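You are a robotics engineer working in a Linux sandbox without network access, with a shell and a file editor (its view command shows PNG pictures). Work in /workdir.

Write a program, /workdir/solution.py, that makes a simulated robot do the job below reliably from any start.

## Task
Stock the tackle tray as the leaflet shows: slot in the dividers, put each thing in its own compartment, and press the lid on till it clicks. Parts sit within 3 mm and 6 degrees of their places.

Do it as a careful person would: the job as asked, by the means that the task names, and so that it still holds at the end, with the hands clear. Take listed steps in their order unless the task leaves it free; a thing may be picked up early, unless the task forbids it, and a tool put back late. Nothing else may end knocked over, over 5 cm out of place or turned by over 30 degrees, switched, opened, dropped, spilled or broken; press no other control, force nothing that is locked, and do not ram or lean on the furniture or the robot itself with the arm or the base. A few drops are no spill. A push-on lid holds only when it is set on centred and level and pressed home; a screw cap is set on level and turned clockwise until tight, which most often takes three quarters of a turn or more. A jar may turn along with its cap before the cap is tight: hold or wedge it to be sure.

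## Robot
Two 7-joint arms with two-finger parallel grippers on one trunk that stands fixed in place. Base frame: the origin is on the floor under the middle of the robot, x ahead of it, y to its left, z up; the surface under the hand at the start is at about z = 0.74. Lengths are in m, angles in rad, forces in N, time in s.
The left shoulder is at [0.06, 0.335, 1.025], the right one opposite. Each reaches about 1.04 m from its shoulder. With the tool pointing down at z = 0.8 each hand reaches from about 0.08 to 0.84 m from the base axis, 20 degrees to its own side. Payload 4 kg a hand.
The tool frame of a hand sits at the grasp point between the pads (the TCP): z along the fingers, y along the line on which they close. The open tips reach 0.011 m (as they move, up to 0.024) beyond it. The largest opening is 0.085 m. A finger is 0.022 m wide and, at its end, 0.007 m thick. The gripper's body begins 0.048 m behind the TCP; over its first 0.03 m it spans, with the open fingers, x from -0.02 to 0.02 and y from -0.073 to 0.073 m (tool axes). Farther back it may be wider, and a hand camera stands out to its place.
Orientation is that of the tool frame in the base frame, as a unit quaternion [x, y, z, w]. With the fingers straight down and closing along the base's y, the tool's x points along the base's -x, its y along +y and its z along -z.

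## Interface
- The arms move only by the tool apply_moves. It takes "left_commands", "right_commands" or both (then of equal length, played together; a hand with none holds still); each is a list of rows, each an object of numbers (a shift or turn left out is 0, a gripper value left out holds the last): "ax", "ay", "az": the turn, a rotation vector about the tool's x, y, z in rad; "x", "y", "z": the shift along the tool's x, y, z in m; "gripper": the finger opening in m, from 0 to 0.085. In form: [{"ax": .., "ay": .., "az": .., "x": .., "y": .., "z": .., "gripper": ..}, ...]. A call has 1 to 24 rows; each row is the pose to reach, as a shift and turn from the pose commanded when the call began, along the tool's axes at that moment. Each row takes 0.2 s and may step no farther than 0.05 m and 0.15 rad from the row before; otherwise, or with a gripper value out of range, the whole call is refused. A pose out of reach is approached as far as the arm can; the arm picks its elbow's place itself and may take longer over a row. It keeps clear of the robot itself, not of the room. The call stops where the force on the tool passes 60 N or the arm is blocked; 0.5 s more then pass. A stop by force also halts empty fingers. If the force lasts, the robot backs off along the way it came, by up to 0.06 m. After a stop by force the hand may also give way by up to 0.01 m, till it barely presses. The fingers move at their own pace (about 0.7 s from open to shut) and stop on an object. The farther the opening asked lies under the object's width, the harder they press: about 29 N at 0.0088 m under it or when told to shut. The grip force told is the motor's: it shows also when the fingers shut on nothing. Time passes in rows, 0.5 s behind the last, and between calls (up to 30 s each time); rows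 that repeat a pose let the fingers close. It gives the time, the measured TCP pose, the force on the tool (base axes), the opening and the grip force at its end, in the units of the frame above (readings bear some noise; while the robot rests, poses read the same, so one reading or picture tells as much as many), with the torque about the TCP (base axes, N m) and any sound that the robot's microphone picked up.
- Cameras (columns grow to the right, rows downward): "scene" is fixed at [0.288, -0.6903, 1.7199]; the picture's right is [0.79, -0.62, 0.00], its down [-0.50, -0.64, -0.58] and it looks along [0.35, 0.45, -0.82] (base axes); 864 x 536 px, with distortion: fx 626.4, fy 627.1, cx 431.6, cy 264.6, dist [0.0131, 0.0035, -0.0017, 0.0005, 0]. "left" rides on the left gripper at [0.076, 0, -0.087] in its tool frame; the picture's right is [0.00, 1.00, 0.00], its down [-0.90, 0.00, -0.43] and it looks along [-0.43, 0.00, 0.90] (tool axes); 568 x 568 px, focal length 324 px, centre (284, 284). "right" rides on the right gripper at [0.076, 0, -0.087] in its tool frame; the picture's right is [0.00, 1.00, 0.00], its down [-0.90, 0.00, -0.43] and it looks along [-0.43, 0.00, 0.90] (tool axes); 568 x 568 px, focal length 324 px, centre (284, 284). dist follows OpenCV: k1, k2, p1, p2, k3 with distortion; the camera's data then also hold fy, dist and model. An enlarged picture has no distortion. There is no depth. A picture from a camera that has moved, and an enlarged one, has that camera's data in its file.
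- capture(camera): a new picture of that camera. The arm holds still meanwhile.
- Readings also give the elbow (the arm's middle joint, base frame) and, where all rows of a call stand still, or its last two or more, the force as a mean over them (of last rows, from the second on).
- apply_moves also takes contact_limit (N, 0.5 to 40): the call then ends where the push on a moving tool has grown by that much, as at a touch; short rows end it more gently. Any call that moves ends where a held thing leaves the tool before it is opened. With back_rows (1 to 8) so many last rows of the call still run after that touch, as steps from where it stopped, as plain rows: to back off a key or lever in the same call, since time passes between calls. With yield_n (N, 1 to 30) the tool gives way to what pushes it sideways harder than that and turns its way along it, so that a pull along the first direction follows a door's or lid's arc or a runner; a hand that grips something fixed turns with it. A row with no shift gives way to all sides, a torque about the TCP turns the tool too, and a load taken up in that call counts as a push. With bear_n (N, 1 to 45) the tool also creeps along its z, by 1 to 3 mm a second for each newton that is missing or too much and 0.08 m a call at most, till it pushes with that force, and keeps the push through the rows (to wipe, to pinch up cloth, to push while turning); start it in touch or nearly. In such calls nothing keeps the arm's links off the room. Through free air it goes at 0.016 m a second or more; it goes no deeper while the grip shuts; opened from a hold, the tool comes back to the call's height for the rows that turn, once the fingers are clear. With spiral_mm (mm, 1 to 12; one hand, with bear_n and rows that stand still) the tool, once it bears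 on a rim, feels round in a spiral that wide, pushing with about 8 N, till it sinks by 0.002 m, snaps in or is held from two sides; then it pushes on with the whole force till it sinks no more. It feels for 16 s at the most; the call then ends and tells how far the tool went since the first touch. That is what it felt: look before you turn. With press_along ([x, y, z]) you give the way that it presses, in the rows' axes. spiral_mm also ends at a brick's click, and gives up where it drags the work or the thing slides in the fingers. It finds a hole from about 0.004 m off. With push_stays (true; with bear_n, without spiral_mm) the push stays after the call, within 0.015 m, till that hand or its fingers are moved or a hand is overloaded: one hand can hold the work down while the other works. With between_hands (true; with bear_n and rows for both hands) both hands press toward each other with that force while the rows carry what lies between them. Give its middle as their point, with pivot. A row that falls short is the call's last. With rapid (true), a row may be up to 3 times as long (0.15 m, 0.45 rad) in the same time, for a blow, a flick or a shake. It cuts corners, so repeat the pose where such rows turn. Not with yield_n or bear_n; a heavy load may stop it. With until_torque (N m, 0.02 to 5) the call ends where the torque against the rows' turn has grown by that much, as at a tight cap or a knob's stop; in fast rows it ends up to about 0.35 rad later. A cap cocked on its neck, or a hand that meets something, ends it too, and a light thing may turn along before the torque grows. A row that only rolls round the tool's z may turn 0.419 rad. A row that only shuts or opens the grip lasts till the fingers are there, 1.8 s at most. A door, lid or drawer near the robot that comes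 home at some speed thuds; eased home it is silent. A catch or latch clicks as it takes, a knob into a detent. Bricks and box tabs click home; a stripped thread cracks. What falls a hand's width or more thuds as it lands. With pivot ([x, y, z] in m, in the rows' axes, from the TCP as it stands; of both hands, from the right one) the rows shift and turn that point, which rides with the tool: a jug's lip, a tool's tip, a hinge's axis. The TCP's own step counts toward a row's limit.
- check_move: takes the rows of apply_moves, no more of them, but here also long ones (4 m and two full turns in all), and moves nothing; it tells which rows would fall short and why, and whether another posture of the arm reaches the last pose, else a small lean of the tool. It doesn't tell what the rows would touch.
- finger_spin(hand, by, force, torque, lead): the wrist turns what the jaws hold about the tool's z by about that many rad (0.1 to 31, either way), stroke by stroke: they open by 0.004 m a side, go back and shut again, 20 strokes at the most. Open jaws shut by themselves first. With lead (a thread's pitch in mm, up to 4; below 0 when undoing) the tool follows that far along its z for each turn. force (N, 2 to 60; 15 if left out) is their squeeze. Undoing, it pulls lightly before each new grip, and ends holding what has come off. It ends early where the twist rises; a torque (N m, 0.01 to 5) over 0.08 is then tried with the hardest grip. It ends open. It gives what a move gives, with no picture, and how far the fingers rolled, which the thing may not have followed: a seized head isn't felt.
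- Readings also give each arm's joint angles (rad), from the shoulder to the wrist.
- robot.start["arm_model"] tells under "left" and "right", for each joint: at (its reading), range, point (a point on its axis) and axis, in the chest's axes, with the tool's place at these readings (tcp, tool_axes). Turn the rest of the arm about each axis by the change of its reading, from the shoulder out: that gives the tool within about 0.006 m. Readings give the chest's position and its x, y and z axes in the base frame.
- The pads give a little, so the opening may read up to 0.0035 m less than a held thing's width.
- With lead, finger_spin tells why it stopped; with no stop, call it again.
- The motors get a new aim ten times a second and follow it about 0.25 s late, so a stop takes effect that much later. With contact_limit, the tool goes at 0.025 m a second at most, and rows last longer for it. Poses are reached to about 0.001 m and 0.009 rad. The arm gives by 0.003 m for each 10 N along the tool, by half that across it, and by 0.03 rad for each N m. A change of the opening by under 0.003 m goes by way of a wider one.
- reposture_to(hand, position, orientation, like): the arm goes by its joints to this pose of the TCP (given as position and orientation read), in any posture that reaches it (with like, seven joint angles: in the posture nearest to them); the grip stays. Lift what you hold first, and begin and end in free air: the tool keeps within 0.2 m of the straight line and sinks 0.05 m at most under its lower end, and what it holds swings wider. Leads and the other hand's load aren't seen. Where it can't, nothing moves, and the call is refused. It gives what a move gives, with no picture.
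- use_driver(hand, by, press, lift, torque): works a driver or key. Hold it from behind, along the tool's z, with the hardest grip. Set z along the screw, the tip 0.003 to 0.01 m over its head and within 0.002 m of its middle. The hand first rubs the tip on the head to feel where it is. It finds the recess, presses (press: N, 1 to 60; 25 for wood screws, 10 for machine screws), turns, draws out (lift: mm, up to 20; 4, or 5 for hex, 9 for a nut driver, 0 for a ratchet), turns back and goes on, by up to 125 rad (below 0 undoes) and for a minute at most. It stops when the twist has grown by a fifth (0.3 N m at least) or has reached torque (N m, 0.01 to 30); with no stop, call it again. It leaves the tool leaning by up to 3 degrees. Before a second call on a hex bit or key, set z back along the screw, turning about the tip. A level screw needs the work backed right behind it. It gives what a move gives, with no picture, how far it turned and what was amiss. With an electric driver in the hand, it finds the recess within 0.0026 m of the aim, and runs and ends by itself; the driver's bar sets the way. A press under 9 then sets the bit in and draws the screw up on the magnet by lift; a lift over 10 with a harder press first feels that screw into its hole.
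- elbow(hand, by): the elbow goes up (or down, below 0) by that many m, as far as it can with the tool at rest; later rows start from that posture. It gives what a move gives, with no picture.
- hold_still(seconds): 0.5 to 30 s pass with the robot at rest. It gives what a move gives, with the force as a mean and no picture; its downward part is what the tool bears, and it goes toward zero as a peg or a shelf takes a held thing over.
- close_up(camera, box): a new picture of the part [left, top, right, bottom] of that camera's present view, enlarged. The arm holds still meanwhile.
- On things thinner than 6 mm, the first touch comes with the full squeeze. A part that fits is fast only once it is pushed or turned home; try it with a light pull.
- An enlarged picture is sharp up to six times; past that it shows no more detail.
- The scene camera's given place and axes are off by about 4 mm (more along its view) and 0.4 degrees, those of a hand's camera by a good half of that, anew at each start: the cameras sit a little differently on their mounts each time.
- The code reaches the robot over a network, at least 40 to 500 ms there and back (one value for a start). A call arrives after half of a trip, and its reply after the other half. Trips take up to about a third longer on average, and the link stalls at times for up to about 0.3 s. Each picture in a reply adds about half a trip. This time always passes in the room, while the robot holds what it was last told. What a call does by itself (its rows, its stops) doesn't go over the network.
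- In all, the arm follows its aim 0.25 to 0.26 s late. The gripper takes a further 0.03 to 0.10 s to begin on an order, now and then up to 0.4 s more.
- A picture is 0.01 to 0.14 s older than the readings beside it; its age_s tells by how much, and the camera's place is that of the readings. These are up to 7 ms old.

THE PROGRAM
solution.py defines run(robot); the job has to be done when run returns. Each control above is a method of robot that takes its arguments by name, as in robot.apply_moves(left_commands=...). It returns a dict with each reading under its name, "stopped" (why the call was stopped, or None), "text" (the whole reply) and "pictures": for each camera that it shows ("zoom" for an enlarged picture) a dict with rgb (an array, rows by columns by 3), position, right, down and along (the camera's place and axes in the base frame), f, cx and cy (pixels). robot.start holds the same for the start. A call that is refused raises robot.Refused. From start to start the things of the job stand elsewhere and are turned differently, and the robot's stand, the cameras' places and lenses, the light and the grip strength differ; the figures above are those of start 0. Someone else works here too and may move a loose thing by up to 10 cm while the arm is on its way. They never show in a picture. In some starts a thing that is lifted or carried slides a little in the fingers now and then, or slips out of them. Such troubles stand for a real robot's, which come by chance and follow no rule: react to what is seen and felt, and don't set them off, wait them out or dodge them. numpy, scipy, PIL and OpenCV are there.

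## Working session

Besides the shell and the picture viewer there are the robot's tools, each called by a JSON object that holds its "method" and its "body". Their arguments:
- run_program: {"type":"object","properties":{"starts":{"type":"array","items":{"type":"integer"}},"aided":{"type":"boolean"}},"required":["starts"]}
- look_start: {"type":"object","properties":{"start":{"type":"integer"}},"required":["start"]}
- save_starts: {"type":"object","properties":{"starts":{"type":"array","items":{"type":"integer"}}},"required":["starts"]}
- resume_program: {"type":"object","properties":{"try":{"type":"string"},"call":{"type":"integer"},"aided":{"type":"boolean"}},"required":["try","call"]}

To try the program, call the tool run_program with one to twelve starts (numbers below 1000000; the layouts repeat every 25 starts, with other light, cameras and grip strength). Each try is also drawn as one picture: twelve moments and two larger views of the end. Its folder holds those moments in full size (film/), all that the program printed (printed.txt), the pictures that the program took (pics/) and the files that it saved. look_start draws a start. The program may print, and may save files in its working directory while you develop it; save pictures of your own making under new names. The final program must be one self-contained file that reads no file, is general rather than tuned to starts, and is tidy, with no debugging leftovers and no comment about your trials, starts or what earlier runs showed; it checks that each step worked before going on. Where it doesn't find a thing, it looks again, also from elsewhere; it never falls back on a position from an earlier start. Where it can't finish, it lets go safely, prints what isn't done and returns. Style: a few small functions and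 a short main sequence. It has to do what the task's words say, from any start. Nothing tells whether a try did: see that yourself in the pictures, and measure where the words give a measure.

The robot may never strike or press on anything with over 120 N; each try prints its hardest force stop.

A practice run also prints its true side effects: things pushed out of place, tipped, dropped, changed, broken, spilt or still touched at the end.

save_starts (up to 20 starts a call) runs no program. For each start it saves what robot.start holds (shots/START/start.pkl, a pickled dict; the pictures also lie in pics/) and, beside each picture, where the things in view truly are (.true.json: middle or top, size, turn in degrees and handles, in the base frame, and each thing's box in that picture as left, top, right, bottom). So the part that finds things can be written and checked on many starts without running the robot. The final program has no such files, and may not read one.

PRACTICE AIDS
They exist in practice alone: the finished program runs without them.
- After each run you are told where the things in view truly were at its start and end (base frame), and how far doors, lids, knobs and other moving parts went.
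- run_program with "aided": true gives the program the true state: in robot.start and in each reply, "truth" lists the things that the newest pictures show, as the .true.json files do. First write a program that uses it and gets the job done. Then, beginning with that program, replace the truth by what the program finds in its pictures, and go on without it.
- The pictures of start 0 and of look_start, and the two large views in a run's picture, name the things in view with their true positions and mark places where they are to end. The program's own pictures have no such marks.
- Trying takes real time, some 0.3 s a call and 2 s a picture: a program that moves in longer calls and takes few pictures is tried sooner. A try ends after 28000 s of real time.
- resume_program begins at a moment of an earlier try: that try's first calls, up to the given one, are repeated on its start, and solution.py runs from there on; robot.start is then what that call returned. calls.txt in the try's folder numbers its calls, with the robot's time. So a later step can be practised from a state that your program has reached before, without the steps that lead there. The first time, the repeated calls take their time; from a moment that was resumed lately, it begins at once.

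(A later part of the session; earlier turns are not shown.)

View /workdir/view/a.jpg

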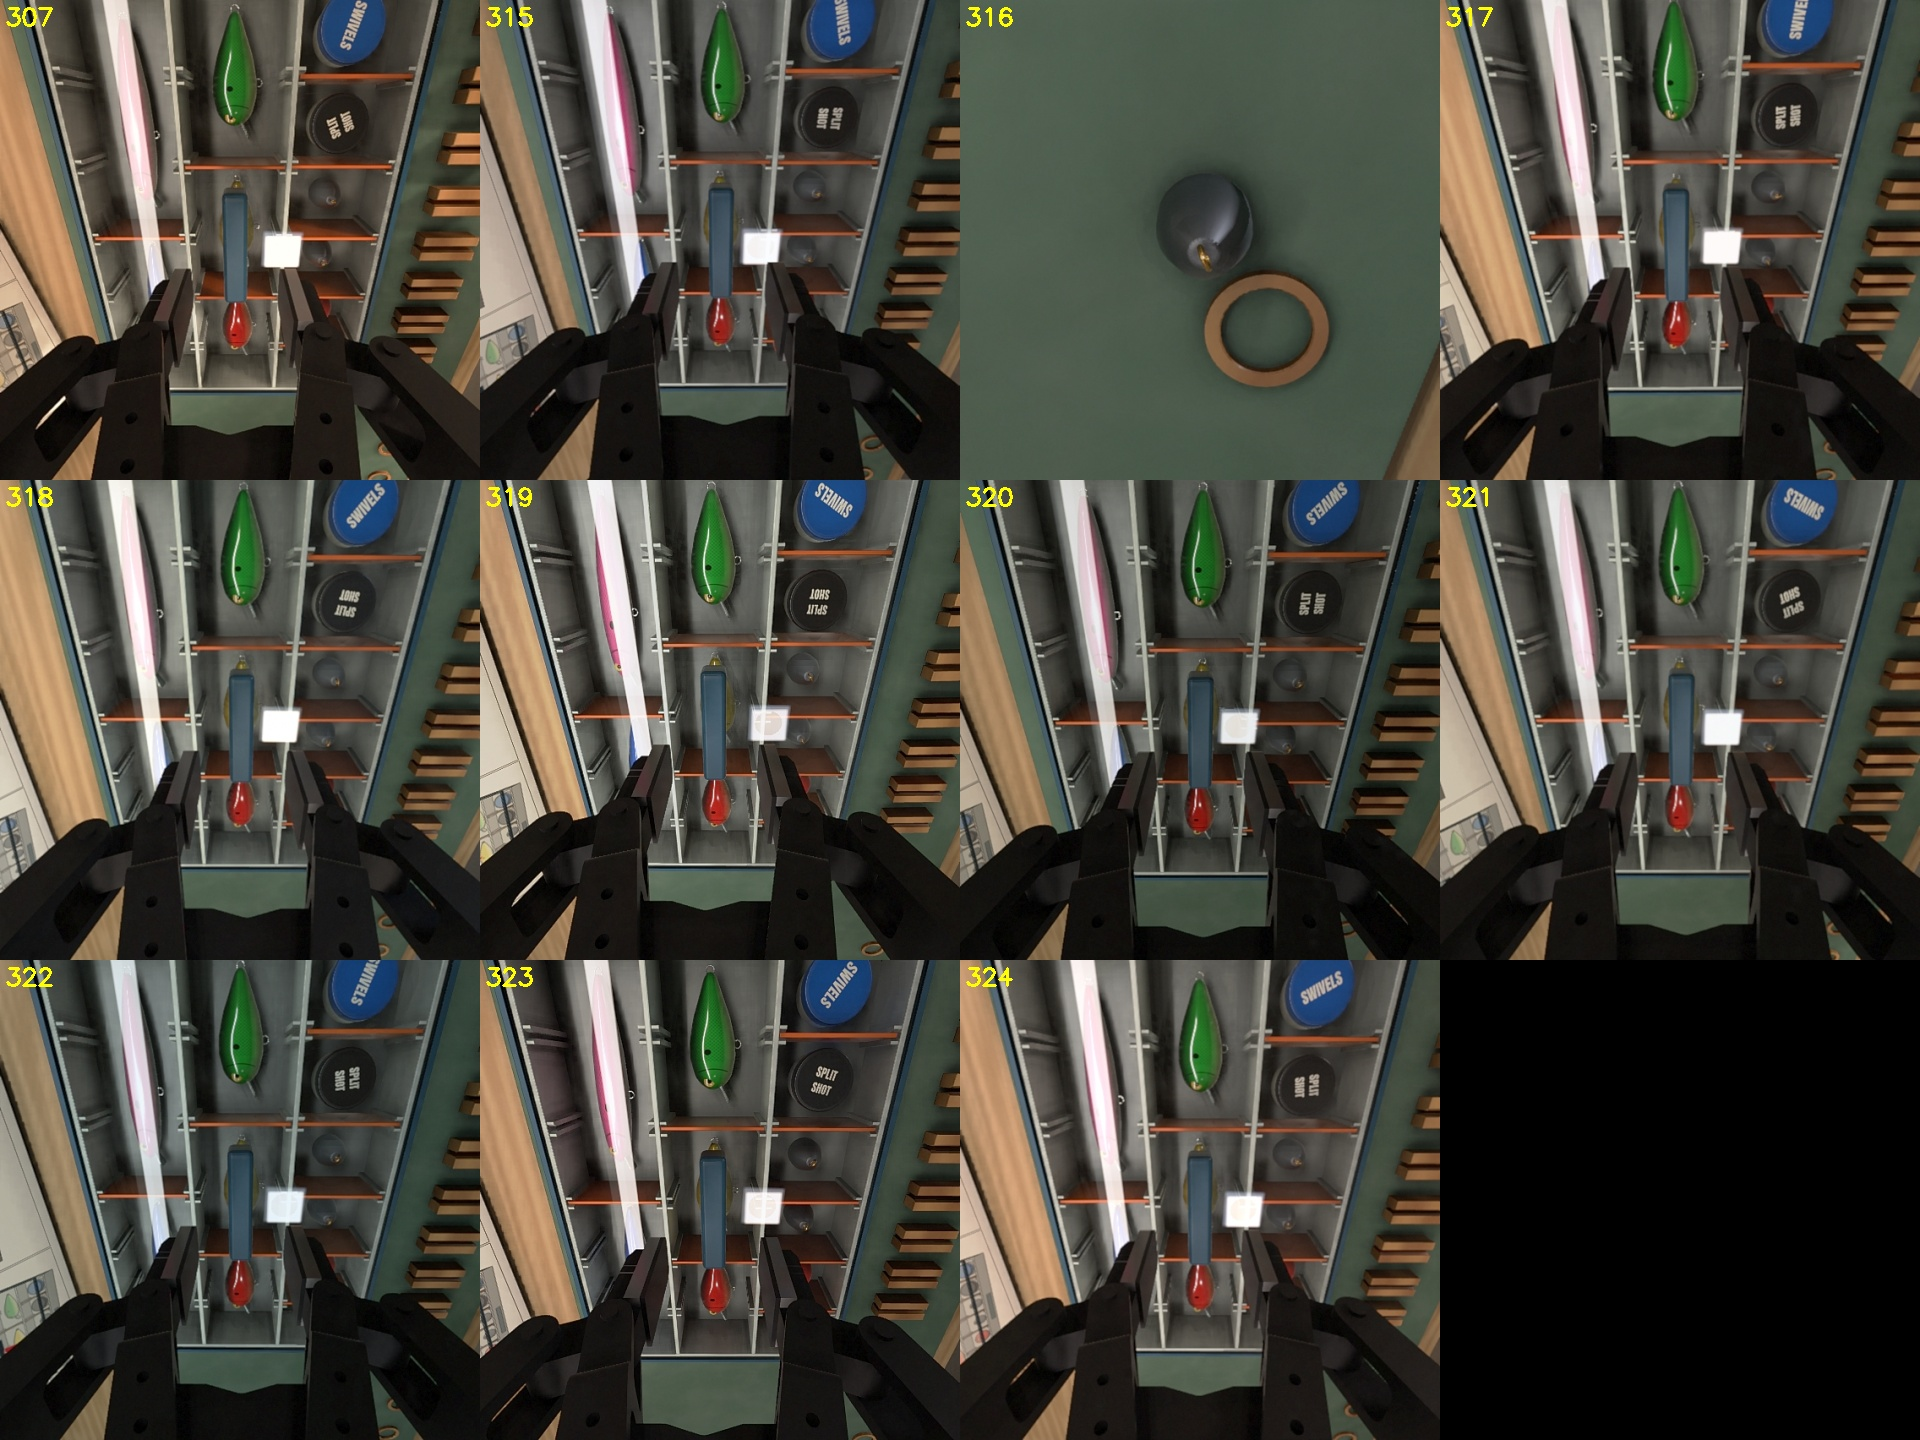

